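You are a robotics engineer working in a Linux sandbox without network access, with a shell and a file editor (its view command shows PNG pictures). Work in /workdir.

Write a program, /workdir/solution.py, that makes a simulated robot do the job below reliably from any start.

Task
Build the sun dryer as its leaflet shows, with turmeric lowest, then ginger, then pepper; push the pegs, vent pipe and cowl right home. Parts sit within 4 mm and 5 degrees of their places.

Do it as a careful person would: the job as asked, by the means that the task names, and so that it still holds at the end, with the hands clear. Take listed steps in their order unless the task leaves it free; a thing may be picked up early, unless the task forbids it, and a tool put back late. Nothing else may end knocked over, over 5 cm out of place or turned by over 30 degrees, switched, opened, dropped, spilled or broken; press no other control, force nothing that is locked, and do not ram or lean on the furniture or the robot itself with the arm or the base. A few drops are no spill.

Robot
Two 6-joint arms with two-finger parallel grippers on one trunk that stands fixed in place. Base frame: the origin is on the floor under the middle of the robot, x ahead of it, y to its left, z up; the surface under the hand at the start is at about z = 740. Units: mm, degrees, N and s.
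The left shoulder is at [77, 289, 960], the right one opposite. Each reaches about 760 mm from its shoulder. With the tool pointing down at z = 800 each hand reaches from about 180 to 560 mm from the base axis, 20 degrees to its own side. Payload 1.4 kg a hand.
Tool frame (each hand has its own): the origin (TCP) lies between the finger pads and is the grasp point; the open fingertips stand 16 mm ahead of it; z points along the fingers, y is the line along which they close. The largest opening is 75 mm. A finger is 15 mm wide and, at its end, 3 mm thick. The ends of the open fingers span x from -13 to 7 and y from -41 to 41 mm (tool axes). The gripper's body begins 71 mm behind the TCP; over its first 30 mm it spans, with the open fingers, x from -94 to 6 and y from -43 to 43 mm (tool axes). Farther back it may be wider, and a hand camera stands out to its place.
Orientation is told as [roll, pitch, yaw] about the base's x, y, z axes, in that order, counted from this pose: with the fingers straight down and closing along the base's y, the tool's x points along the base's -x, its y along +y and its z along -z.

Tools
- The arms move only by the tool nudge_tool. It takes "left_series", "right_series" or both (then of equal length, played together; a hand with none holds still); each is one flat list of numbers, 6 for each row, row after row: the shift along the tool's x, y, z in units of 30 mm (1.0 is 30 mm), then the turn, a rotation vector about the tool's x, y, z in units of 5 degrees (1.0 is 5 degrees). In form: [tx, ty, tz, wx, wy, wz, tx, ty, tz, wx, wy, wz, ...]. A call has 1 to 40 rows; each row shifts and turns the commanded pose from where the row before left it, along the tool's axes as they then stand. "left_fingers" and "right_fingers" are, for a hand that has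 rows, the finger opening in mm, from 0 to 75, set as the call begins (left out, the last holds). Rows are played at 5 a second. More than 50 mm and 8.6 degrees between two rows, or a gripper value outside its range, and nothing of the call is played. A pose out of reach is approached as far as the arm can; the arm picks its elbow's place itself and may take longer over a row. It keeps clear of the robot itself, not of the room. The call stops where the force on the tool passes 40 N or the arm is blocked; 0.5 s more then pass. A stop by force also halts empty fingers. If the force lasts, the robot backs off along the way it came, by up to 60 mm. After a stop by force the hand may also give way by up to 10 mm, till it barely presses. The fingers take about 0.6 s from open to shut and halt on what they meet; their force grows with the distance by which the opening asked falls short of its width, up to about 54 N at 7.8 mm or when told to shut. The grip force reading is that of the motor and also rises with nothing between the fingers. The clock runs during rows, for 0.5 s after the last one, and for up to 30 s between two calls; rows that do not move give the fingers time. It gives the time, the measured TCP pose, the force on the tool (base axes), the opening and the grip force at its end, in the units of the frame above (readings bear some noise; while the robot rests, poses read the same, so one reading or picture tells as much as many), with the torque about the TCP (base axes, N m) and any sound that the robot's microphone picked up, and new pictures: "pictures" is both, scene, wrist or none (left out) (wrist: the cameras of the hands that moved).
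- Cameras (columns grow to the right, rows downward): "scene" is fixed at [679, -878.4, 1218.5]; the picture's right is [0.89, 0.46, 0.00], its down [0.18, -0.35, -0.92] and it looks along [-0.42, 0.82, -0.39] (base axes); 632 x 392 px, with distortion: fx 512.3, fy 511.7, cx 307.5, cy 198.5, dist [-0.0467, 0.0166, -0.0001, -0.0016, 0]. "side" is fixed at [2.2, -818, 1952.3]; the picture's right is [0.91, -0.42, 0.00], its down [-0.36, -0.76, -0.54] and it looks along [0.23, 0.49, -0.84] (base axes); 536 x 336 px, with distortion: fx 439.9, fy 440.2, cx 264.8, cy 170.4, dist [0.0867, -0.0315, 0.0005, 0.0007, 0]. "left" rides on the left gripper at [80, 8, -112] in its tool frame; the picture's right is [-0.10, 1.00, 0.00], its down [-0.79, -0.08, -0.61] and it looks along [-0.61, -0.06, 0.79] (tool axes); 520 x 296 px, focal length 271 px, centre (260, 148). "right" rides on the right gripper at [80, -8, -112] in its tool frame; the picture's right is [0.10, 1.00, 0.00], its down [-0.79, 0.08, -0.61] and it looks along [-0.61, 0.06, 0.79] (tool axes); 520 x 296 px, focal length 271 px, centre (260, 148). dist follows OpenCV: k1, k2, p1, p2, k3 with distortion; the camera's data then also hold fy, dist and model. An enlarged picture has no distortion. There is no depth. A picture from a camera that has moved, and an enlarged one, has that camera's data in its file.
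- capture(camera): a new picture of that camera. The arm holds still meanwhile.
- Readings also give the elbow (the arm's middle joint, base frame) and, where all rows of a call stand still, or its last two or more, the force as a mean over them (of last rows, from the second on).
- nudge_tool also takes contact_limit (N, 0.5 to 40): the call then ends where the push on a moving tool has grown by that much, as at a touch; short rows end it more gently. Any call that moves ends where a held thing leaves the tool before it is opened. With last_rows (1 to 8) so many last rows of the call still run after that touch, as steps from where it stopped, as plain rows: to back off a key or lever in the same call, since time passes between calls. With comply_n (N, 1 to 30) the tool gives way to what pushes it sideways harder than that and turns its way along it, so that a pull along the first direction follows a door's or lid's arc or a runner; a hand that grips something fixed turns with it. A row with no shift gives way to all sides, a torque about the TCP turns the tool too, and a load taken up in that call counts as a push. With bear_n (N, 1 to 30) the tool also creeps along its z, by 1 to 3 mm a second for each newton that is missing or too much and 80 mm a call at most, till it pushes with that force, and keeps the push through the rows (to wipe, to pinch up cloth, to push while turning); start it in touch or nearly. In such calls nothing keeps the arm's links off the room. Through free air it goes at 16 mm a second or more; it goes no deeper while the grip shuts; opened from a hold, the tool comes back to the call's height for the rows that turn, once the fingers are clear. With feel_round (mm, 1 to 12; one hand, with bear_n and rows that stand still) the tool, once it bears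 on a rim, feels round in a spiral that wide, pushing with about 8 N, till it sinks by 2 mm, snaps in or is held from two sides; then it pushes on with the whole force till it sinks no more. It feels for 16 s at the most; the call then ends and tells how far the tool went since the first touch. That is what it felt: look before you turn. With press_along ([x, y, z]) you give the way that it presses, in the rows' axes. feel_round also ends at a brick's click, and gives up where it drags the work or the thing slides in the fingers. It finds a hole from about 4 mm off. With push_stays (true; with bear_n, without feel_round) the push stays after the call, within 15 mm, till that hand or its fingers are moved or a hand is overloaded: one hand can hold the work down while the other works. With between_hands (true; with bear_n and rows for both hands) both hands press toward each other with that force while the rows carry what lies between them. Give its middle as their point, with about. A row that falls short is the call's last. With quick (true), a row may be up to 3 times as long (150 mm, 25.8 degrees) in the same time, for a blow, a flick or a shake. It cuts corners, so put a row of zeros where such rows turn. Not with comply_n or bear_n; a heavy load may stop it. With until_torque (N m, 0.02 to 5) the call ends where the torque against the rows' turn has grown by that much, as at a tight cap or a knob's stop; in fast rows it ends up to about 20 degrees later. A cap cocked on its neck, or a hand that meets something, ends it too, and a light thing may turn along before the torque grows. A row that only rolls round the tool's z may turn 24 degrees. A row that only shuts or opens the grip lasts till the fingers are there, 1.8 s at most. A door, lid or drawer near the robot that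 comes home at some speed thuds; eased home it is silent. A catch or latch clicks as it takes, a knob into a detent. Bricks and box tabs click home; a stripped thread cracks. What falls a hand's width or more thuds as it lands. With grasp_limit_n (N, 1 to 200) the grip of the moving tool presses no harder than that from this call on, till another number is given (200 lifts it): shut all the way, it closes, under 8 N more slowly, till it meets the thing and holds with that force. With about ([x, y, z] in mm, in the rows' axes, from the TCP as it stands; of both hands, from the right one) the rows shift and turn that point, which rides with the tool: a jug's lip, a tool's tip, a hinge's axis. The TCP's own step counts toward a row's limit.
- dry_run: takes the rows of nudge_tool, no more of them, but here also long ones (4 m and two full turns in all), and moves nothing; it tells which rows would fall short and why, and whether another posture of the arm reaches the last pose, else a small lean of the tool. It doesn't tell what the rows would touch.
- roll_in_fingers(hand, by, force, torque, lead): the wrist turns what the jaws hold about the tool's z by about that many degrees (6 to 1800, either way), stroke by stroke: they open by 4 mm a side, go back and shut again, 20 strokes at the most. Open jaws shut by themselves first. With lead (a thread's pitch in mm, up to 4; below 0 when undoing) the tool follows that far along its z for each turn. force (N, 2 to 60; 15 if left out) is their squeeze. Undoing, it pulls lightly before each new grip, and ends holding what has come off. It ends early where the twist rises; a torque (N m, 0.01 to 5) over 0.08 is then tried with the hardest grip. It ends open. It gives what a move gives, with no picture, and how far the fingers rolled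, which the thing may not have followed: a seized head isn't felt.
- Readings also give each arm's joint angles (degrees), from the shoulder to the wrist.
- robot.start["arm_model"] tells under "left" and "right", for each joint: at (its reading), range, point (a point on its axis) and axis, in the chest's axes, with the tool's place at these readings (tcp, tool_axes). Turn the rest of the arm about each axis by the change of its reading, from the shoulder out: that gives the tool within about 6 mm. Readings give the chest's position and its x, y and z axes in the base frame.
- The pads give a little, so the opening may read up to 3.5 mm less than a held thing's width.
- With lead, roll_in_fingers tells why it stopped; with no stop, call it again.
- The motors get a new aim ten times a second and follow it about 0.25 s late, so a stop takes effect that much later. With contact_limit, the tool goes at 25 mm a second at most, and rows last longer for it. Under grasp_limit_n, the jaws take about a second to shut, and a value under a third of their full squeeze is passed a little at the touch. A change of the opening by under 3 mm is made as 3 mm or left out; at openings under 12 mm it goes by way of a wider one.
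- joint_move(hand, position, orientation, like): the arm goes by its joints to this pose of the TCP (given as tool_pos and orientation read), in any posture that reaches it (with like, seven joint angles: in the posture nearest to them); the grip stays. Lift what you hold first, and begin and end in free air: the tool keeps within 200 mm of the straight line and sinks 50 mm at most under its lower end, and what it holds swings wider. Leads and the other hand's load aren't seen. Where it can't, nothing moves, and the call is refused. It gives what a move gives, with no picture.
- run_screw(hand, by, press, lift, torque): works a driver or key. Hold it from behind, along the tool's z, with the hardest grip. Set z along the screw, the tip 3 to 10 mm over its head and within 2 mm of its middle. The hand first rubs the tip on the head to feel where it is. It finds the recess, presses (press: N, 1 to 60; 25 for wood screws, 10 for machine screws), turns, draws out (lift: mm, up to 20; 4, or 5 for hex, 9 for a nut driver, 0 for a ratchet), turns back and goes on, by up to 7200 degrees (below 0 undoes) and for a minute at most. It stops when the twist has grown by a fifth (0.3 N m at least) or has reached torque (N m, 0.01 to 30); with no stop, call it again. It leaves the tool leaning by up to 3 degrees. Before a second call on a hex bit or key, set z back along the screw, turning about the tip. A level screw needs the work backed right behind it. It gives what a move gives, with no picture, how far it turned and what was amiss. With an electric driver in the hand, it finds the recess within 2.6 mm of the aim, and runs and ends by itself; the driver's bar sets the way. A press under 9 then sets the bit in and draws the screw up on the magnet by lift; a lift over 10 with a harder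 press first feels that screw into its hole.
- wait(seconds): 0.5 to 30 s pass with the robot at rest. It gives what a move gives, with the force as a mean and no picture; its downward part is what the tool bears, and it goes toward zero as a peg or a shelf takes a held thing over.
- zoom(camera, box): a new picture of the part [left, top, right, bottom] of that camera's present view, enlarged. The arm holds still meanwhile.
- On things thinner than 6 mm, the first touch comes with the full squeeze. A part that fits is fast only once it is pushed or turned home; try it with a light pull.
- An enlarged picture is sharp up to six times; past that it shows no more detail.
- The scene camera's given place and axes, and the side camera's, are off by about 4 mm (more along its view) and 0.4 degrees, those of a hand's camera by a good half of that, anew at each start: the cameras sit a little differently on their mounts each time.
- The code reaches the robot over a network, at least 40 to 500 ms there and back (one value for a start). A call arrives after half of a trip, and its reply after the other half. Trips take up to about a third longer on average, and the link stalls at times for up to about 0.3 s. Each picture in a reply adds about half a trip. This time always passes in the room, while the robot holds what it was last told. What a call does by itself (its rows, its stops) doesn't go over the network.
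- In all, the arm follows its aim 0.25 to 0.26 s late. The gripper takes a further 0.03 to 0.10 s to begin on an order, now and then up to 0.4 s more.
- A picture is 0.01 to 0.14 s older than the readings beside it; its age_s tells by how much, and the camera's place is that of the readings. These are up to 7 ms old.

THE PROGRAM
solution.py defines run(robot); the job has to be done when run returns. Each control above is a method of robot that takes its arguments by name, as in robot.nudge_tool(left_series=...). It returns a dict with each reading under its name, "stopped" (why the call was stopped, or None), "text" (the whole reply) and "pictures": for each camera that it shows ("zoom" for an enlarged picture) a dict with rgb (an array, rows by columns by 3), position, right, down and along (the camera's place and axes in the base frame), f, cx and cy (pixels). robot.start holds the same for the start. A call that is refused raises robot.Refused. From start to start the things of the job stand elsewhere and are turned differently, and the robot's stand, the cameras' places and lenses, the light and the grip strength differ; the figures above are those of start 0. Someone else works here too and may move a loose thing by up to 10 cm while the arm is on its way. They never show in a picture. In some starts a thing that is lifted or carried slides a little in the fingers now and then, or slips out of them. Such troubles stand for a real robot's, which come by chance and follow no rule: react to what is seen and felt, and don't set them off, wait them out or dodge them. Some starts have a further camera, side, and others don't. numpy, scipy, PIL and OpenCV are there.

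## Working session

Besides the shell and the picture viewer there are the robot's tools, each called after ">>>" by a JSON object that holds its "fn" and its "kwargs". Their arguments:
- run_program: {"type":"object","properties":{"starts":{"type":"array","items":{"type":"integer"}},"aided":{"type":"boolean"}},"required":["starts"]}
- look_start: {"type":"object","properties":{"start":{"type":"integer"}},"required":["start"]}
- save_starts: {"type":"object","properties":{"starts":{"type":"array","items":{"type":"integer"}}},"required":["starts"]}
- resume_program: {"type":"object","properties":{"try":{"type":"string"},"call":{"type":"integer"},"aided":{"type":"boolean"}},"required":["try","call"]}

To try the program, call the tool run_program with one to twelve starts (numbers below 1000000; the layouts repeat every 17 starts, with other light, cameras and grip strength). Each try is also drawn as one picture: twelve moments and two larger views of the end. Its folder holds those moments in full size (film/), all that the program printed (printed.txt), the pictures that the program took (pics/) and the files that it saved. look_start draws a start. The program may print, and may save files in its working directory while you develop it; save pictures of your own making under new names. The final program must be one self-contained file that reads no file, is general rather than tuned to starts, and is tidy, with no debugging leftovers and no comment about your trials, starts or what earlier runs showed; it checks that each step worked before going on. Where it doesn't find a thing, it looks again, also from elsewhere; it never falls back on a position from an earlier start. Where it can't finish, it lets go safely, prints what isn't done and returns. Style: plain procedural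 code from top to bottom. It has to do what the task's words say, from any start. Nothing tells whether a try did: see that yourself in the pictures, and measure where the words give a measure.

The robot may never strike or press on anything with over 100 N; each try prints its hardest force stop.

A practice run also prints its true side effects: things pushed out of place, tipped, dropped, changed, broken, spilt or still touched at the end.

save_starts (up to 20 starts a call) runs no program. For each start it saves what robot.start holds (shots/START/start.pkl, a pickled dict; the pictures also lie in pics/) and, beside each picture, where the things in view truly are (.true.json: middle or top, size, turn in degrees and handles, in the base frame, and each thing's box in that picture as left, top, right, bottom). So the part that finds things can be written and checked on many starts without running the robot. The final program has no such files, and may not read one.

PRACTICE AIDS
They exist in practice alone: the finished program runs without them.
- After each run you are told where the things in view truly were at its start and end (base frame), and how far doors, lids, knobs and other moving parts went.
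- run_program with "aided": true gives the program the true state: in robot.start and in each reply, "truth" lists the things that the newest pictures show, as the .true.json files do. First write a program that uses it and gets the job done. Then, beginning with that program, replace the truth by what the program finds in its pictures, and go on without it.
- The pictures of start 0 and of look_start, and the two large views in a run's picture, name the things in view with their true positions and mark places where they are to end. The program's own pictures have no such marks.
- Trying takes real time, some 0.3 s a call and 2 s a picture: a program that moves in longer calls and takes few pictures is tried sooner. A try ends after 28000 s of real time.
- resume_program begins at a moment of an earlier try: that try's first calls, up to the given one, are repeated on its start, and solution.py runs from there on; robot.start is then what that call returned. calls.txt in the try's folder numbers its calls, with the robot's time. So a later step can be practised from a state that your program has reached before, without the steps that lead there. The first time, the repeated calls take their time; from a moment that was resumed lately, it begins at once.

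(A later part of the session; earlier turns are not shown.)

```bash
cd /workdir; cat src/90_job.py; cat dev/hooks.py
```

```text
# ---------------------------------------------------------------- the job

SURVEY = np.array([[-10, -5, 85, 78, 105, -100], [15, -5, 90, 75, 115, -90], [40, -10, 95, 70, 120, -100],
                   [60, 20, 75, 60, 110, -100], [45, 35, 55, 70, 110, -100], [25, 5, 85, 75, 90, 0],
                   [35, 10, 80, 70, 75, 90]], float)  # joint angles that hold a hand's camera high over the bench
OVER_BENCH, OVER_BACK = (0, 900, -900, 900, 0, TABLE + 175, 0), (580, 900, -900, 900, 0, TABLE + 275, 0)
BY_SIZE = ('base', 'holder', 'roof') + SIDES + PANELS + TRAYS + ('leaflet', 'pipe', 'cowl') + PEGS
MOST_SETBACKS, MOST_TRIES = 14, 14


def survey_pictures(scatter):
    """Pictures of the whole bench from high above; scatter (degrees) gives other viewpoints."""
    for hand in HANDS:
        park(hand)
    pictures = [snapshot('scene')]
    for hand in HANDS:
        poses = SURVEY + RNG.uniform(-scatter, scatter, SURVEY.shape) * (1.5, 0.7, 0.7, 0.7, 1, 2)
        for q in poses[clearance(hand, poses, gripper_balls(12), obstacles(hand)) > 25]:
            path = path_to(hand, q, 12)
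            if path:
                travel(hand, path, 12)
                pictures.append(snapshot(hand))
        park(hand)
    return pictures


def find_rack(pictures):
    """Finds the holder with the four boards that stand in it at the start."""
    if find('rack', pictures, resting_places):
        W['nodes']['holder'] = W['nodes'].pop('rack')
        W['things'][-1:] = ['holder', *IN_HOLDER]
        for name, T in IN_HOLDER.items():
            put(name, 'holder', T, spread((0.5, 0.5, 0.2), 0.3) + level_spread(name, T, 1.0, 0.3))


def still_there(pictures, name):
    """Whether pictures show a thing where it was, or show too little of that place to tell."""
    now = dict(state=dict(W['state']))
    loosen(name, level_spread(name, pose(name), *((0.7, 0.5) if name in W['seated'] else (2, 1.5))))
    shown = by_sight(pictures, name)[:4]
    match = study_stored(shown, name)
    log('   still', name, len(shown), match)  # DEV
    revisit(now)
    return len(shown) < 2 or match > (POOR_MATCH if name in W['done'] else FAIR_MATCH)


def seek(name, pictures):
    """Searches the bench for a thing. A part that was built in and lies nowhere else is only hidden in the dryer."""
    known = name in W['nodes']
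    note_seek(name, pictures)  # DEV
    if name == 'holder' and name not in W['nodes']:
        find_rack(pictures)
    elif name in IN_HOLDER and 'holder' not in W['nodes']:
        return
    elif not (find(name, pictures, resting_places) or known and find(name, pictures, fallen_places)) and name in W['done']:
        W['things'].append(name)
    else:
        W['seated'].pop(name, None)
        W['done'].discard(name)


def survey(needed):
    """Looks over the bench, checks what is known and finds what isn't. It looks again from elsewhere for what is needed."""
    pictures = []
    for scatter in (0, 12, 20):
        new, sought = survey_pictures(scatter), []
        pictures = new + pictures[:16]
        for name in BY_SIZE:
            if name in W['things'] and not still_there(new, name):
                W['things'].remove(name)
            if name not in W['things']:
                seek(name, pictures)
                sought.append(name)
        name_trays(pictures, [name for name in TRAYS if name in sought and name in W['things'] and name not in W['done']])
        if all(name in W['things'] for name in needed):
            still_there(new, 'shelf')
            note_bench(pictures)
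            W['unseen'] += [OVER_BACK] * ('leaflet' not in W['things'])
            note_survey(pictures)  # DEV
            return
    raise Setback('not found: ' + ', '.join(name for name in needed if name not in W['things']))


def set_aside(hand, name):
    """Puts a held part back where it came from or, failing that, on a free place."""
    sites = [W['grip']['source']] + sorted(stopover_sites(name, 2000), key=lambda site: site['cost'])[:200]
    usable = (site for site in sites if like_pose(hand, name, site) is not None)
    for site in itertools.islice(usable, 3):
        try:
            return put_in(hand, name, site)
        except Setback as problem:
            log('  SETBACK aside', problem)  # DEV
            if not W['held'][hand] or W['state'][hand]['gap'] < 1.5:
                return None
    for _ in range(12):
        lower = shift(z=-min(25, outline(name)[:, 2].min() - TABLE + 3)) @ pose(hand)
        if not joint_room(hand, joints_for(hand, lower)) > 0 or not glide(hand, lower, 4, contact_limit=8):
            break
    relax(hand)
    return set_fingers(hand, W['grip']['openings'])


def free_hands():
    """Leaves both hands empty and clear of the work, whatever state a step was left in."""
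    for hand in HANDS:
        name = W['held'][hand]
        if name and W['state'][hand]['gap'] > 1.5:
            set_aside(hand, name)
        if W['held'][hand]:
            put(name, None, pose(name), np.eye(6))
            W['held'][hand] = None
            W['things'].remove(name)
        if pose(hand)[2, 3] < TABLE + 260:
            relax(hand)
            balls, boxes = gripper_balls(W['state'][hand]['gap']), obstacles(hand)
            poses = np.array([shift(z=up) @ pose(hand) @ shift(z=-back) for up, back in ((40, 0), (25, 20), (0, 40), (20, 0))])
            gaps = np.minimum(clearance(hand, joints_for(hand, poses), balls, boxes), 12)
            if gaps.max() > -20:
                glide(hand, poses[gaps.argmax()], 6, contact_limit=20)


def attempt(name, step, *arguments):
    """Tries a step for a part. After a setback it first frees the hands and looks over the bench again."""
    try:
        if W['upset'] or name not in W['things']:
            free_hands()
            survey(['base', name])
            W['upset'] = False
        else:
            step(name, *arguments)
    except Setback as problem:
        log('SETBACK', name, problem)  # DEV
        W['setbacks'] += 1
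        W['upset'] = True
        if W['setbacks'] > MOST_SETBACKS:
            raise


def move(name, plan):
    log('PLAN', name, plan['hand'], plan['costs'], plan['target']['frame'], tw(plan['poses']))  # DEV
    checkpoint(name)  # DEV
    W['grip'] = plan
    take(name, plan)
    put_in(plan['hand'], name, plan['target'])


def make_handy(name, later):
    """Moves a part that could not go straight to its seat at its step to a place from which it can."""
    if all(plan['costs'] > 40 for plan in direct_plans(name, site_of(name), later['endings'], later['boxes'])):
        plans = relays(name, site_of(name), boxes_for(name), later['endings'], later['boxes'])
        if plans:
            move(name, cheapest(plans))
    W['handy'].add(name)


def is_home(name):
    if name not in W['seated'] or (name in PUSH_FITS and name not in W['pushed']):
        return False
    mm, degrees = misfit(name, pose('base') @ W['homes'][name])
    log('  home?', name, mm, degrees)  # DEV
    return mm < 3.3 and (degrees < 4.2 or name in PEGS)


def advance(name):
    """Does the next thing that brings a part toward its home."""
    if is_home(name):
        W['done'].add(name)
    elif name in PEGS and name in W['seated'] and misfit(name, pose('base') @ W['seated'][name])[0] < 24:
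        pinch_home(name)
    else:
        move(name, choose_plan(name))


def build():
    W['unseen'] = [OVER_BENCH, OVER_BACK]
    survey(('base',) + STEPS)
    steps = plan_steps()
    W['homes'] = {name: step['home'] for name, step in steps.items()}
    log('front', heading(W['homes']['back']), {name: round(step['cost']) for name, step in steps.items()})  # DEV
    for name in PUSH_FITS:  # the growing dryer can bar the way to small parts that lie close to it
        for _ in range(6):
            if name not in W['handy']:
                attempt(name, make_handy, steps[name])
    assemble()


def assemble():
    tries = dict.fromkeys(STEPS, 0)
    while len(W['done']) < len(STEPS):
        name = next(name for name in STEPS if name not in W['done'])
        tries[name] += 1
        if tries[name] > MOST_TRIES:
            raise Setback(f'the {name} did not come to sit in its place')
        attempt(name, advance)


def run(robot):
    W['robot'] = robot
    W['robot'] = dev_start(robot)  # DEV
    start_filter(robot.start)
    for stint in (build, free_hands, lambda: park('left'), lambda: park('right')):
        try:
            stint()
        except (Setback, robot.Refused) as problem:
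            print('Stopped:', problem)
    left_over = [name for name in STEPS if name not in W['done']]
    print('Not done: ' + ', '.join(left_over) if left_over else 'The dryer is built.')
    dev_end()  # DEV
# ---- dev hooks
import os as _os,pickle as _pk,time as _tm,json as _js,glob as _gl
np.set_printoptions(precision=2,suppress=True,linewidth=170)
DEV=dict(log=None,calls=0,truth=[],t=0,pics=0,t0=_tm.time())
_NAME={'slate dryer base':'base','dryer side':'side','black back panel':'back','turmeric tray':'turmeric','ginger tray':'ginger','pepper tray':'pepper','framed front pane':'pane','glazed dryer roof':'roof','roof peg':'peg','black vent pipe':'pipe','vent cowl':'cowl','panel holder':'holder','sun dryer leaflet':'leaflet'}
def log(*a):
    s=' '.join(f'{x:.2f}' if isinstance(x,float) else str(x) for x in a)
    if DEV['log']: DEV['log'].write(s+'\n');DEV['log'].flush()
    elif DEV.get('echo'): print(s)
def tw(T): return np.round(to_twist(T)*[1,1,1,57.3,57.3,57.3],2)
def note_fit(picture,name,fit):
    d=apart(relative(name,picture['eye'])[0],fit['pose'])
    log(f"      fit {picture['camera']} f{picture['f']:.0f} {name} m{fit['match']:.2f} n{fit['worth']:.0f} w{fit['width']:.1f} d{d[0]:.1f}mm {d[1]:.1f}deg")
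class Proxy:
    def __init__(s,r): s.r=r;s.start=r.start;s.Refused=r.Refused;DEV['truth']=r.start.get('truth',[])
    def __getattr__(s,k):
        f=getattr(s.r,k)
        def g(**a):
            r=f(**a);DEV['calls']+=1;DEV['t']=r.get('time_s',DEV['t']);DEV['reply']=r
            if r.get('truth'): DEV['truth']=r['truth']
            h=[h for h in HANDS if h+'_series' in a]
            o=f"  [{DEV['calls']}] {DEV['t']:.0f}s {k}"
            if h:
                h=h[0];rows=np.reshape(a[h+'_series'],(-1,6))
                o+=f" {h} n{len(rows)} {np.linalg.norm(rows[:,:3],axis=1).sum()*30:.1f}mm pos{r[h+'_tool_pos']} F{r.get(h+'_mean force',r[h+'_ft_force'])} gap{r[h+'_finger_gap']} g{r[h+'_finger_force']}"
            o+=' '+' '.join(f'{x}={y}' for x,y in a.items() if not x.endswith('_series'))
            if r.get('stopped'): o+=' STOPPED '+str(r['stopped'])
            extra=[l for l in r['text'].splitlines() if not l.startswith(('time_s','left_','right_','chest','left joints','right joints'))]
            if extra and k not in('zoom','capture'): o+=' || '+' '.join(extra)[:400]
            log(o);return r
        return g
def dev_start(robot):
    DEV['log']=open('log.txt','w');DEV['s']=int(_os.getcwd().split('start')[-1].split('_')[0]);return Proxy(robot)
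def checkpoint(tag):
    d={k:v for k,v in W.items() if k not in('robot','layers','pictures')}
    _pk.dump((d,DEV['calls']),open(f"ck_{DEV['calls']:04d}_{tag.replace(' ','')}.pkl",'wb'));log('== checkpoint',tag,'call',DEV['calls'],f"cpu {_tm.process_time():.0f} wall {_tm.time()-DEV['t0']:.0f}")
def restore(path):
    d,DEV['calls']=_pk.load(open(path,'rb'));W.update(d)
def _tpose(t):
    n=_NAME[t['name']];c=t['centre'];T=shift(c[0],c[1],t['foot_top_z'][0])@turn('z',t['yaw'])
    if n=='side': return T@shift(-5)
    if n=='leaflet': return T@turn('z',90)@shift(-96.5)@REST_POSES[n][0]
    return T@REST_POSES[KIND.get(n,n)][0]
def dev_layout(s):
    th={}
    for f in sorted(_gl.glob(f'/workdir/shots/{s%17}/pics/*.true.json')):
        for t in _js.load(open(f))['things']:
            if t['name'] in _NAME: th[(t['name'],tuple(t['centre']))]=t
    out={}
    for t in sorted(th.values(),key=lambda t:-t['centre'][1]):
        n=_NAME[t['name']]
        if n in('side','peg'): n+=' 2' if n+' 1' in out else ' 1'
        out[n]=_tpose(t)
    if 'holder' not in out: out['holder']=out['side 1']@inv(IN_HOLDER['side 1'])
    return out
def log_truth(name):
    """true middle of a thing against the estimate, in the dryer's axes"""
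    c=apply(pose(name),model_of(name)['middle'])[0]
    L=[t for t in DEV['truth'] if _NAME.get(t['name'])==name.split()[0]]
    if not L: return
    t=min(L,key=lambda t:np.linalg.norm(t['centre']-c));B=pose('base')
    log('    truth',name,'in base',apply(inv(B),t['centre'])[0],'est',apply(inv(B),c)[0],'yaw',t['yaw'],'est',round(heading(pose(name)),1),'tilt',t.get('tilt'),t['foot_top_z'],t['size'])
def note_picture(picture,names):
    if not DEV['log'] or not picture or picture.get('noted'): return
    picture['noted']=1;_os.makedirs('snap',exist_ok=True)
    d={k:v for k,v in W.items() if k not in('robot','layers','pictures')}
    picture.setdefault('call',DEV['calls']);k=picture['call']
    while _os.path.exists(f'snap/{k}.pkl'): k=str(k)+'b'
    _pk.dump((d,picture,list(names)),open(f'snap/{k}.pkl','wb'));log('    snap',k)
def note_survey(pictures):
    if DEV['log'] and not _os.path.exists('survey.pkl'):
        _pk.dump(({k:v for k,v in W.items() if k not in('robot','layers')},[{k:v for k,v in p.items() if k!='shades'} for p in pictures],DEV['truth']),open('survey_done.pkl','wb'))
def dev_end():
    checkpoint('end');print('setbacks',W['setbacks'],'cpu',round(_tm.process_time()))
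def note_seek(name,pictures):
    if DEV['log'] and name in W['nodes'] and DEV.setdefault('seeks',{}).setdefault(name,0)<2:
        DEV['seeks'][name]+=1
        _pk.dump(({k:v for k,v in W.items() if k not in('robot','layers')},[{k:v for k,v in p.items() if k!='shades'} for p in pictures],DEV['truth'],name),open(f"seek_{DEV['calls']:04d}_{name.replace(' ','')}.pkl",'wb'))
        log('  SEEK',name,[(t['centre'],t['yaw'],t['tilt'],t['foot_top_z']) for t in DEV['truth'] if _NAME.get(t['name'])==name.split()[0]])
```

```bash
cd /workdir; cat src/10_frames.py src/20_models.py src/30_filter.py
```

```text
"""Builds the sun dryer: sides, back panel, three trays, front pane, roof, pegs, vent pipe and cowl.

Every part has a solid model whose edges are fitted to the pictures. One Kalman filter holds the poses of the
parts together with the errors of the arms and cameras, so each look also calibrates the robot. For each step the
program searches for a grasp that is reachable and clear both where the part lies and where it goes, carries it
there, looks again, puts it in by feel and checks the result.

Units are mm and degrees. Poses are 4 x 4 matrices; small errors are twists (shift in mm, turn in radians).
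"""
import itertools

import cv2
import numpy as np
from scipy.sparse.csgraph import dijkstra
from scipy.spatial import ConvexHull
from scipy.spatial.transform import Rotation

cv2.setNumThreads(1)

HANDS = ('left', 'right')
OTHER = {'left': 'right', 'right': 'left'}
SIDE = {'left': 1.0, 'right': -1.0}
TABLE = 740.0
RNG = np.random.default_rng(0)
W = {}  # all that is known about the robot and the bench


# ---------------------------------------------------------------- frames

def shift(x=0.0, y=0.0, z=0.0):
    T = np.zeros(np.broadcast(x, y, z).shape + (4, 4)) + np.eye(4)
    T[..., 0, 3], T[..., 1, 3], T[..., 2, 3] = x, y, z
    return T


def turn(axis, degrees):
    i, j = {'x': (1, 2), 'y': (2, 0), 'z': (0, 1)}[axis]
    a = np.radians(degrees)
    T = np.zeros(np.shape(a) + (4, 4)) + np.eye(4)
    T[..., i, i] = T[..., j, j] = np.cos(a)
    T[..., j, i] = np.sin(a)
    T[..., i, j] = -np.sin(a)
    return T


def inv(T):
    out = np.zeros(T.shape) + np.eye(4)
    out[..., :3, :3] = np.swapaxes(T[..., :3, :3], -1, -2)
    out[..., :3, 3:] = -out[..., :3, :3] @ T[..., :3, 3:]
    return out


def apply(T, points):
    """Points (N, 3) carried by one pose or by a stack of poses."""
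    return np.atleast_2d(points) @ np.swapaxes(T[..., :3, :3], -1, -2) + T[..., None, :3, 3]


def from_twist(x):
    x = np.asarray(x, float)
    T = shift(x[..., 0], x[..., 1], x[..., 2])
    T[..., :3, :3] = Rotation.from_rotvec(x[..., 3:]).as_matrix()
    return T


def to_twist(T):
    return np.concatenate([T[..., :3, 3], Rotation.from_matrix(T[..., :3, :3]).as_rotvec()], -1)


def adjoint(T):
    A = np.zeros((6, 6))
    A[:3, :3] = A[3:, 3:] = T[:3, :3]
    A[:3, 3:] = np.cross(T[:3, 3], T[:3, :3].T).T
    return A


def spread(mm, degrees):
    """Covariance of a twist from its standard deviations."""
    return np.diag(np.r_[np.broadcast_to(mm, 3), np.radians(np.broadcast_to(degrees, 3))] ** 2)


def apart(A, B):
    """Distance and angle between two poses."""
    x = to_twist(inv(A) @ B)
    return np.linalg.norm(x[..., :3], axis=-1), np.degrees(np.linalg.norm(x[..., 3:], axis=-1))


def heading(T):
    return np.degrees(np.arctan2(T[..., 1, 0], T[..., 0, 0]))


def between(A, B, count):
    """Poses on the straight way from A (left out) to B."""
    return A @ from_twist(np.linspace(0, 1, count + 1)[1:, None] * to_twist(inv(A) @ B))


DOWN = turn('y', 180)  # the tool with its fingers straight down


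# ---------------------------------------------------------------- arms

JOINT_MIN = np.array([-100.0, -70.0, 24.0, -88.0, 8.0, -118.0])
JOINT_MAX = np.array([125.0, 110.0, 170.0, 88.0, 172.0, 118.0])
UPPER_ARM, FOREARM, ELBOW_RISE, WRIST = 264.0, 245.0, 60.0, 74.0
TOOL_REACH, TOOL_OFFSET, SHOULDER = 166.3, 44.0, 20.0
LINK_MASSES = ((1, 1.5, (0, 0, 140)), (2, 1.0, (120, 0, 55)), (3, 0.45, (60, 0, 30)))
HAND_MASSES = ((4, 0.4, (-44, 0, -150)), (5, 0.7, (-40, 0, -85)))


def nominal_mount(hand):
    return shift(60, 300 * SIDE[hand], 960)


def link_frames(hand, q, mount):
    """Frames of the turret, upper arm, forearm, two wrist links and the tool."""
    s = SIDE[hand]
    turret = mount @ turn('z', -s * q[..., 0])
    upper = turret @ shift(SHOULDER) @ turn('y', q[..., 1])
    fore = upper @ shift(z=UPPER_ARM) @ turn('y', q[..., 2] - 90)
    pitch = fore @ shift(FOREARM, 0, ELBOW_RISE) @ turn('y', q[..., 3])
    swing = pitch @ shift(WRIST) @ turn('z', s * (q[..., 4] - 90))
    tool = swing @ turn('x', -s * q[..., 5]) @ shift(TOOL_REACH, 0, -TOOL_OFFSET) @ turn('y', 90)
    return turret, upper, fore, pitch, swing, tool


def solve_joints(hand, T, mount):
    """Joint angles for tool poses; nan where a pose is out of reach."""
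    s = SIDE[hand]
    T = inv(mount) @ T
    wrist = T[..., :3, 3] - TOOL_OFFSET * T[..., :3, 0] - TOOL_REACH * T[..., :3, 2]
    azimuth = np.degrees(np.arctan2(wrist[..., 1], wrist[..., 0]))
    R = turn('z', -azimuth) @ T
    swing = np.degrees(np.arcsin(np.clip(R[..., 1, 2], -1, 1)))
    pitch = np.degrees(np.arctan2(-R[..., 2, 2], R[..., 0, 2]))
    rest = turn('z', -swing) @ turn('y', -pitch) @ R
    roll = np.degrees(np.arctan2(rest[..., 2, 1], rest[..., 1, 1]))
    out = np.hypot(wrist[..., 0], wrist[..., 1]) - SHOULDER - WRIST * np.cos(np.radians(pitch))
    up = wrist[..., 2] + WRIST * np.sin(np.radians(pitch))
    fore = np.hypot(FOREARM, ELBOW_RISE)
    cosine = (out ** 2 + up ** 2 - UPPER_ARM ** 2 - fore ** 2) / (2 * UPPER_ARM * fore)
    bend = np.where(np.abs(cosine) <= 1, np.arccos(np.clip(cosine, -1, 1)), np.nan)
    lean = np.degrees(np.arctan2(out, up) - np.arctan2(fore * np.sin(bend), UPPER_ARM + fore * np.cos(bend)))
    elbow = np.degrees(bend + np.arctan2(ELBOW_RISE, FOREARM))
    return np.stack([-s * azimuth, lean, elbow, (pitch - lean - elbow + 270) % 360 - 180, 90 + s * swing, -s * roll], -1)


def joint_axes(hand, frames):
    """A point on each joint's axis, and the axis."""
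    s = SIDE[hand]
    turret, upper, fore, pitch, swing, tool = frames
    points = np.array([T[:3, 3] for T in (turret, upper, fore, pitch, swing, swing)])
    return points, np.array([-s * turret[:3, 2], upper[:3, 1], fore[:3, 1], pitch[:3, 1], s * swing[:3, 2], -s * tool[:3, 2]])


def gravity_torques(hand, q, load):
    """Torque of the weights about each joint (N m); load is the held mass and its place in the tool."""
    frames = link_frames(hand, q, np.eye(4))
    points, axes = joint_axes(hand, frames)
    masses = [(k, kg, apply(frames[k], at)[0]) for k, kg, at in LINK_MASSES]
    masses += [(k, kg, apply(frames[5], at)[0]) for k, kg, at in HAND_MASSES + ((5, *load),)]
    torques = np.zeros(6)
    for k, kg, at in masses:
        arm = at - points
        torques[:k + 1] += ((arm[:, 0] * axes[:, 1] - arm[:, 1] * axes[:, 0]) * kg * 9.81e-3)[:k + 1]
    return torques
# ---------------------------------------------------------------- solid models

COLOURS = {'table': (175, 175, 165), 'slate': (75, 74, 80), 'pine': (215, 172, 115), 'teak': (170, 105, 60),
           'black': (42, 42, 44), 'peg': (95, 48, 42), 'metal': (175, 175, 175), 'hole': (35, 28, 24),
           'spice': (105, 100, 90), 'robot': (50, 48, 46), 'paper': (205, 195, 180)}
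MATERIALS = list(COLOURS)
MIRRORING = [MATERIALS.index('metal'), MATERIALS.index('table')]  # edges between these are faint and go either way
LOG_COLOURS = np.log(np.array(list(COLOURS.values()), float) + 20)


def box(x0, x1, y0, y1, z0, z1):
    return np.array([(x, y, z) for x in (x0, x1) for y in (y0, y1) for z in (z0, z1)], float)


def prism(outline, low, high, axis):
    return np.array([np.insert(np.array(p, float), axis, w) for w in (low, high) for p in outline])


def lathe(*profile):
    angles = np.arange(32) * np.pi / 16
    return np.array([(r * np.cos(a), r * np.sin(a), z) for r, z in profile for a in angles])


def mirrored(solids, axis):
    flip = np.where(np.arange(3) == axis, -1.0, 1.0)
    return solids + [(material, corners * flip) for material, corners in solids]


def make_model(solids, boxes=(), kg=0.0, turns=1):
    """solids are convex (material, corners); boxes (limits, then the radius of upright edges) serve collision checks.

    turns is the model's symmetry about z: 1, 2, or 0 for a round thing."""
    planes, owner, edges, corners = [], [], [], []
    for index, (_, points) in enumerate(solids):
        hull = ConvexHull(points)
        face = (np.abs(hull.equations[:, None] - hull.equations).max(2) < 1e-5).argmax(1)
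        for triangle, own, neighbours in zip(hull.simplices + len(corners), face, face[hull.neighbors]):
            edges += [np.delete(triangle, k) for k in range(3) if own < neighbours[k]]
        planes += list(hull.equations[np.unique(face)])
        owner += [index] * len(np.unique(face))
        corners += list(points)
    corners = np.array(corners)
    middle = (corners.min(0) + corners.max(0)) / 2
    boxes = np.array([(*limits, 0)[:7] for limits in boxes], float)
    return dict(solids=solids, planes=np.array(planes), owner=np.array(owner), edges=np.array(edges), corners=corners,
                first=np.searchsorted(owner, np.arange(len(solids))), middle=middle, kg=kg, turns=turns,
                materials=np.array([MATERIALS.index(material) for material, _ in solids]),
                radius=np.linalg.norm(corners - middle, axis=1).max(), boxes=boxes)


def base_model():
    end = ('pine', prism([(70.6, 20), (79, 20), (79, 40), (73, 40), (70.6, 36)], 72, 88.5, 0))
    slot = [('pine', prism([(88.5, 20), (98, 20), (98, 40), (90.9, 40), (88.5, 36)], -79, 79, 1)),
            ('pine', prism([(62, 20), (71.5, 20), (71.5, 36), (69.1, 40), (62, 40)], -48, 48, 1))] + mirrored([end], 1)
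    return make_model([('slate', box(-119.5, 119.5, -84.5, 84.5, 0, 19.6))] + mirrored(slot, 0),
                      [(-120, 120, -85, 85, 0, 20), (62, 98, -79, 79, 20, 40), (-98, -62, -79, 79, 20, 40)], 2.0, 2)


def side_model():
    """The board lies about x = 0, with its runners toward +x."""
    solids = [('teak', box(-8, 1, -70, 70, 0, 125)), ('teak', box(1, 8, -54.2, 54.2, 0, 125)),
              ('teak', np.vstack([box(-8, 8, -18, 18, 125, 155.5), box(-5, 5, -15, 15, 159, 160)])),
              ('hole', box(-8.05, 8.05, -4, 4, 140, 148))] + mirrored([('teak', box(1, 8, 61.8, 70, 0, 125))], 1)
    for z in RUNNERS:
        solids.append(('pine', prism([(-52, z - 5), (52, z - 5), (52, z - 3), (46, z), (-46, z), (-52, z - 3)], 8, 18, 0)))
    return make_model(solids, [(-8, 8, -70, 70, 0, 125), (-8, 8, -18, 18, 125, 160)]
                      + [(8, 18, -52, 52, z - 5, z) for z in RUNNERS], 0.21)


def panel_model(glazed):
    edge = [(75, 0), (78, 4), (78, 120), (75, 124)]
    if glazed:
        solids = mirrored([('pine', prism(edge + [(66, 124), (66, 0)], -3, 3, 1))], 0)
        solids += [('pine', box(-66, 66, -3, 3, 0, 12)), ('pine', box(-66, 66, -3, 3, 112, 124))]
    else:
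        solids = [('black', prism(edge + [(-x, z) for x, z in edge], -3, 3, 1))]
    return make_model(solids, [(-78, 78, -3, 3, 0, 124)], 0.08, 2)


def tray_model():
    end = ('pine', prism([(62.5, -49), (67.5, -49), (70.5, -42), (70.5, 42), (67.5, 49), (62.5, 49)], 0, 18, 2))
    solids = mirrored([end], 0) + mirrored([('pine', box(-62.5, 62.5, 42.4, 49, 0, 18))], 1)
    boxes = [(-70.5, 70.5, -49, 49, 0, 6), (-70.5, 70.5, -49, -42.4, 0, 18), (-70.5, 70.5, 42.4, 49, 0, 18),
             (-70.5, -62.5, -49, 49, 0, 18), (62.5, 70.5, -49, 49, 0, 18)]
    return make_model(solids + [('spice', box(-62.5, 62.5, -42.4, 42.4, 0, 3))], boxes, 0.06, 2)


def roof_model():
    end = [('teak', box(88.8, 115, -62, 62, 0, 12)), ('teak', box(62, 71.2, -62, 62, 0, 12))]
    end += mirrored([('teak', box(71.2, 88.8, 18.8, 62, 0, 12))], 1)
    solids = mirrored(end, 0) + mirrored([('teak', box(-115, 115, 62, 80, 0, 12))], 1)
    solids += [('teak', box(-22, 22, -62, 62, 0, 12)), ('metal', lathe((19, 12), (19, 28))),
               ('hole', lathe((14, 27), (14, 28.05)))]
    return make_model(solids, [(-115, 115, -80, 80, 0, 12), (-19, 19, -19, 19, 12, 28, 19)], 0.28, 2)


def peg_model():
    """The axis is x, with the tip toward +x and the underside of the head at x = 0."""
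    shaft = np.vstack([box(-0.2, 22.1, -3.35, 3.35, -3.35, 3.35), box(29.1, 29.2, -1.8, 1.8, -1.8, 1.8)])
    return make_model([('peg', box(-17.8, -0.2, -6.8, 6.8, -6.8, 6.8)), ('peg', shaft)],
                      [(-18, 0, -7, 7, -7, 7), (0, 29, -3.5, 3.5, -3.5, 3.5)], 0.005)


def pipe_model():
    """The axis is z, with the narrow end at z = 0."""
    solids = [('black', lathe((14.6, 13.9), (14.6, 53.2), (13.9, 54))), ('black', lathe((10.4, 0), (12, 3.6), (12, 13.9))),
              ('hole', lathe((8.9, -0.05), (8.9, 1))), ('hole', lathe((11.5, 53), (11.5, 54.05)))]
    return make_model(solids, [(-14.6, 14.6, -14.6, 14.6, 0, 54, 14.6)], 0.02, 0)


def cowl_model():
    solids = [('metal', lathe((24, 13), (24, 21), (1.6, 29.1))), ('metal', lathe((18.4, 0), (18.4, 10.2))),
              ('hole', lathe((15, 10), (15, 13)))]
    return make_model(solids, [(-24, 24, -24, 24, 13, 23, 24), (-18.5, 18.5, -18.5, 18.5, 0, 29, 18.5)], 0.03, 0)


def holder_model():
    solids = [('pine', box(-110, 110, -70, 70, 0, 12))]
    for x, gap in ((-85, 9), (-25, 9), (35, 4), (85, 4)):
        solids += [('pine', box(x + gap, x + gap + 8, -60, 60, 12, 32)), ('pine', box(x - gap - 8, x - gap, -60, 60, 12, 32))]
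    return make_model(solids, [(-110, 110, -70, 70, 0, 32)])


def leaflet_model():
    """x runs up the sheet and z out of its face. Of the print, only the dryer's view from above is drawn."""
    solids = [('paper', box(4, 301, -210, 210, -3, 0)), ('teak', box(16, 85, -169, -73, 0, 0.05))]
    solids += [('paper', box(24, 76, y - 16, y, 0, 0.1)) for y in (-96, -130)]
    return make_model(solids, [(0, 304, -212, 212, -120, 0)])


def hand_model(gap):
    g = gap / 2
    blade = np.array([(x, g + y, z) for z, front, thick in ((16, -5, 3), (-37, -45, 20), (-59, -45, 27))
                      for x in (front, 7) for y in (0, thick)], float)
    heel = prism([(-45, -37), (-93, -54), (-93, -59), (-45, -59)], g, g + 27, 1)
    return make_model(mirrored([('robot', blade), ('robot', heel)], 1) + [('robot', box(-96, 8, -50 - g / 2, 50 + g / 2, -90, -59))])


RUNNERS = (30, 62, 94)
SHELF = shift(160, 0, 859)  # the front edge of the robot's own shelf, on which its arms stand
MODELS = {'base': base_model(), 'side': side_model(), 'back': panel_model(False), 'pane': panel_model(True),
          'tray': tray_model(), 'roof': roof_model(), 'peg': peg_model(), 'pipe': pipe_model(), 'cowl': cowl_model(),
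          'holder': holder_model(), 'leaflet': leaflet_model(),
          'shelf': make_model([('robot', box(-245, 0, -433, 433, -65, 0))], [(-245, 1.5, -435, 435, -66, 1)])}
TRAYS = ('turmeric', 'ginger', 'pepper')
KIND = {'base': 'base', 'holder': 'holder', 'leaflet': 'leaflet', 'side 1': 'side', 'side 2': 'side', 'back': 'back',
        'pane': 'pane', 'turmeric': 'tray', 'ginger': 'tray', 'pepper': 'tray', 'roof': 'roof', 'peg 1': 'peg',
        'peg 2': 'peg', 'pipe': 'pipe', 'cowl': 'cowl', 'rack': 'rack', 'shelf': 'shelf'}
IN_HOLDER = {'side 1': shift(-85, 0, 12), 'side 2': shift(-25, 0, 12) @ turn('z', 180),
             'back': shift(35, 0, 12) @ turn('z', 90), 'pane': shift(85, 0, 12) @ turn('z', 90)}
MODELS['rack'] = make_model(MODELS['holder']['solids'] + [
    (material, apply(T, corners)) for name, T in IN_HOLDER.items() for material, corners in MODELS[KIND[name]]['solids']])
# How each thing can rest on the bench, the usual way first.
REST_POSES = {kind: [np.eye(4)] for kind in MODELS}
REST_POSES.update(peg=[shift(-5.5, 0, 7)], leaflet=[turn('y', -62)],
                  pipe=[shift(27, 0, 14.6) @ turn('y', -90), np.eye(4), shift(z=54) @ turn('y', 180)],
                  side=[np.eye(4), shift(80, 0, 8) @ turn('y', -90), shift(-80, 0, 18) @ turn('y', 90)])


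def model_of(name):
    return MODELS[KIND[name]]


def lookalikes(name, T):
    """A pose on the bench and, for small things whose ends are hard to tell apart from afar, the same turned end for end."""
    middle = apply(T, model_of(name)['middle'])[0]
    return [T] + [shift(*middle) @ turn('z', 180) @ shift(*-middle) @ T] * (KIND[name] in ('pipe', 'peg'))
# ---------------------------------------------------------------- the filter

# An arm's errors: six joint offsets, the give of joints 2 to 6 (degrees per N m), and two backlash widths.
ARM_MEAN = np.array([0, 0, 0, 0, 0, 0, 0.04, 0.02, 0.31, 0.47, 0.47, 0.13, 0.12])
ARM_SPREAD = np.array([0.5, 0.5, 0.5, 3.5, 2.0, 2.0, 0.02, 0.04, 0.08, 0.15, 0.2, 0.03, 0.03])
TOOL_SLACK = spread(0.3, 0.05)


def allocate(count):
    start = len(W['x'])
    W['x'] = np.r_[W['x'], np.zeros(count)]
    W['P'] = np.pad(W['P'], (0, count))
    return slice(start, start + count)


def put(name, parent, pose, cov):
    """Starts the estimate of a frame afresh: its pose in its parent and the covariance in its own axes."""
    at = W['nodes'][name]['at'] if name in W['nodes'] else allocate(6)
    W['nodes'][name] = dict(parent=parent, pose=from_twist(to_twist(pose)), at=at)
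    W['x'][at] = W['P'][at] = W['P'][:, at] = 0
    W['P'][at, at] = cov


def loosen(name, cov):
    at = W['nodes'][name]['at']
    W['P'][at, at] += cov


def level_spread(name, pose, mm, degrees):
    """Covariance, in its own axes, of a thing that may have slid and turned on a level surface."""
    A = adjoint(pose)
    A[:3, 3:] = 0
    cov = A.T @ spread((mm, mm, 0.15), (0.08, 0.08, degrees)) @ A
    return without_spin(name, cov)


def without_spin(name, cov):
    if model_of(name)['turns'] == 0:
        cov = cov.copy()
        cov[5] = cov[:, 5] = 0
        cov[5, 5] = 1e-8
    return cov


def start_filter(start):
    W.update(x=np.zeros(0), P=np.zeros((0, 0)), nodes={}, arms={}, state={}, cameras={}, held=dict.fromkeys(HANDS),
             things=['shelf'], unseen=[], seated={}, pushed=set(), handy=set(), done=set(), snaps=0, setbacks=0, upset=False)
    for hand in HANDS:
        W['arms'][hand] = allocate(len(ARM_MEAN))
        W['x'][W['arms'][hand]] = ARM_MEAN
        put('mount ' + hand, None, nominal_mount(hand) @ turn('y', -0.6), np.eye(6))
        put(hand, 'arm', np.eye(4), TOOL_SLACK)
    put('shelf', None, SHELF, spread((7, 4, 1), (0.1, 0.1, 0.3)))
    take_readings(start)
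    W.update(aim={hand: W['state'][hand]['read'] for hand in HANDS}, trail=dict.fromkeys(HANDS, np.zeros(6)))
    for camera in HANDS + ('scene',):
        picture = start['pictures'][camera]
        pose = shift(*picture['position'])
        pose[:3, :3] = Rotation.from_matrix(np.transpose([picture['right'], picture['down'], picture['along']])).as_matrix()
        if camera in HANDS:
            put('eye ' + camera, camera, inv(W['state'][camera]['read']) @ pose, np.eye(6))
        else:
            put('eye ' + camera, None, pose, np.eye(6))
        W['cameras'][camera] = dict(f=picture['f'], cx=picture['cx'], cy=picture['cy'], size=picture['rgb'].shape[1::-1])
    forget_calibration()


def forget_calibration():
    """Keeps the estimates of the robot's errors but gives them their full uncertainty."""
    blocks = [(W['arms'][hand], np.diag(ARM_SPREAD ** 2)) for hand in HANDS]
    blocks += [(W['nodes']['mount ' + hand]['at'], spread((15, 5, 5), (0.3, 0.45, 0.05))) for hand in HANDS]
    blocks += [(W['nodes']['eye ' + camera]['at'], spread((1.5, 1.5, 2.5), 0.2) if camera in HANDS else spread((4, 4, 7), 0.4))
               for camera in W['cameras']]
    for at, cov in blocks:
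        W['P'][at] = W['P'][:, at] = 0
        W['P'][at, at] = cov


def take_readings(reply):
    for hand in HANDS:
        if hand + '_tool_pos' not in reply:
            continue
        roll, pitch, yaw = reply[hand + '_orientation']
        read = shift(*reply[hand + '_tool_pos']) @ turn('z', yaw) @ turn('y', pitch) @ turn('x', roll) @ DOWN
        coarse = np.delete(reply[hand + '_joint angles'], 2)
        q = solve_joints(hand, read, nominal_mount(hand))
        if not np.abs(q - coarse).max() < 1:
            q = coarse
        old = W['state'].get(hand, dict(q=q, play=0.0))
        set_state(hand, dict(read=read, q=q, play=turret_play(old, q), gap=reply[hand + '_finger_gap'],
                             force=np.array(reply[hand + '_ft_force'])))


def turret_play(state, q):
    """Where the first joint stands in its backlash, from -1 to 1, after a move to q."""
    return np.clip(state['play'] - (q[0] - state['q'][0]) / ARM_MEAN[11], -1, 1)


def set_state(hand, state):
    if hand in W['state'] and np.abs(state['q'] - W['state'][hand]['q']).max() > 3:
        put(hand, 'arm', np.eye(4), TOOL_SLACK)
    elif hand in W['state'] and np.abs(state['q'] - W['state'][hand]['q']).max() > 0.2:
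        loosen(hand, TOOL_SLACK / 4)
    W['state'][hand] = state


def error_terms(hand, q, play):
    """The matrix that turns an arm's error figures into the errors of its six joints."""
    name = W['held'][hand]
    load = (model_of(name)['kg'], apply(W['nodes'][name]['pose'], model_of(name)['middle'])[0]) if name else (0.0, (0, 0, 0))
    torques = gravity_torques(hand, q, load)
    return np.column_stack([np.eye(6), np.diag(torques)[:, 1:], np.eye(6)[0] * play, np.tanh(torques / 0.05)])


def true_joints(hand):
    state = W['state'][hand]
    return state['q'] + error_terms(hand, state['q'], state['play']) @ W['x'][W['arms'][hand]]


def locate(name):
    """A frame's pose, and how its twist in the world depends on the filter's state."""
    node = W['nodes'][name]
    if node['parent'] is None:
        T, J = np.eye(4), np.zeros((6, len(W['x'])))
    elif node['parent'] == 'arm':
        state = W['state'][name]
        if 'terms' not in state or state['load'] != W['held'][name]:
            state.update(terms=error_terms(name, state['q'], state['play']), load=W['held'][name])
        mount, J = locate('mount ' + name)
        frames = link_frames(name, state['q'] + state['terms'] @ W['x'][W['arms'][name]], mount)
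        points, axes = joint_axes(name, frames)
        J[:, W['arms'][name]] = np.radians(np.hstack([np.cross(points, axes), axes]).T) @ state['terms']
        T = frames[5]
    else:
        T, J = locate(node['parent'])
    T = T @ node['pose'] @ from_twist(W['x'][node['at']])
    J[:, node['at']] += adjoint(T)
    return T, J


def pose(name):
    return locate(name)[0]


def relative(name, frame):
    """Pose of one frame in another, and its derivative in the former's axes."""
    (A, JA), (B, JB) = locate(name), locate(frame)
    return inv(B) @ A, adjoint(inv(A)) @ (JA - JB)


def doubt(name, frame):
    """Largest standard deviation (mm) of the corners of a thing, as seen from another frame."""
    G = relative(name, frame)[1]
    corners = model_of(name)['corners']
    corners = box(*np.column_stack([corners.min(0), corners.max(0)]).ravel())
    moves = np.array([adjoint(shift(*-corner))[:3] @ G for corner in corners])
    return np.sqrt(np.linalg.eigvalsh(moves @ W['P'] @ np.swapaxes(moves, 1, 2)).max())


def fuse(name, frame, seen, info, pull, floor):
    """Takes in that a thing was seen at a pose in a frame; info and pull are the fit's normal equations there."""
    soften = np.linalg.inv(np.eye(6) + info @ floor)
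    info, pull = soften @ info, soften @ pull
    before = W['x'].copy()
    for _ in range(3):
        expected, G = relative(name, frame)
        gain = W['P'] @ G.T @ np.linalg.inv(np.eye(6) + info @ G @ W['P'] @ G.T)
        W['x'] = before + gain @ (info @ (to_twist(inv(expected) @ seen) + G @ (W['x'] - before)) + pull)
    P = W['P'] - gain @ info @ G @ W['P']
    W['P'] = (P + P.T) / 2
```

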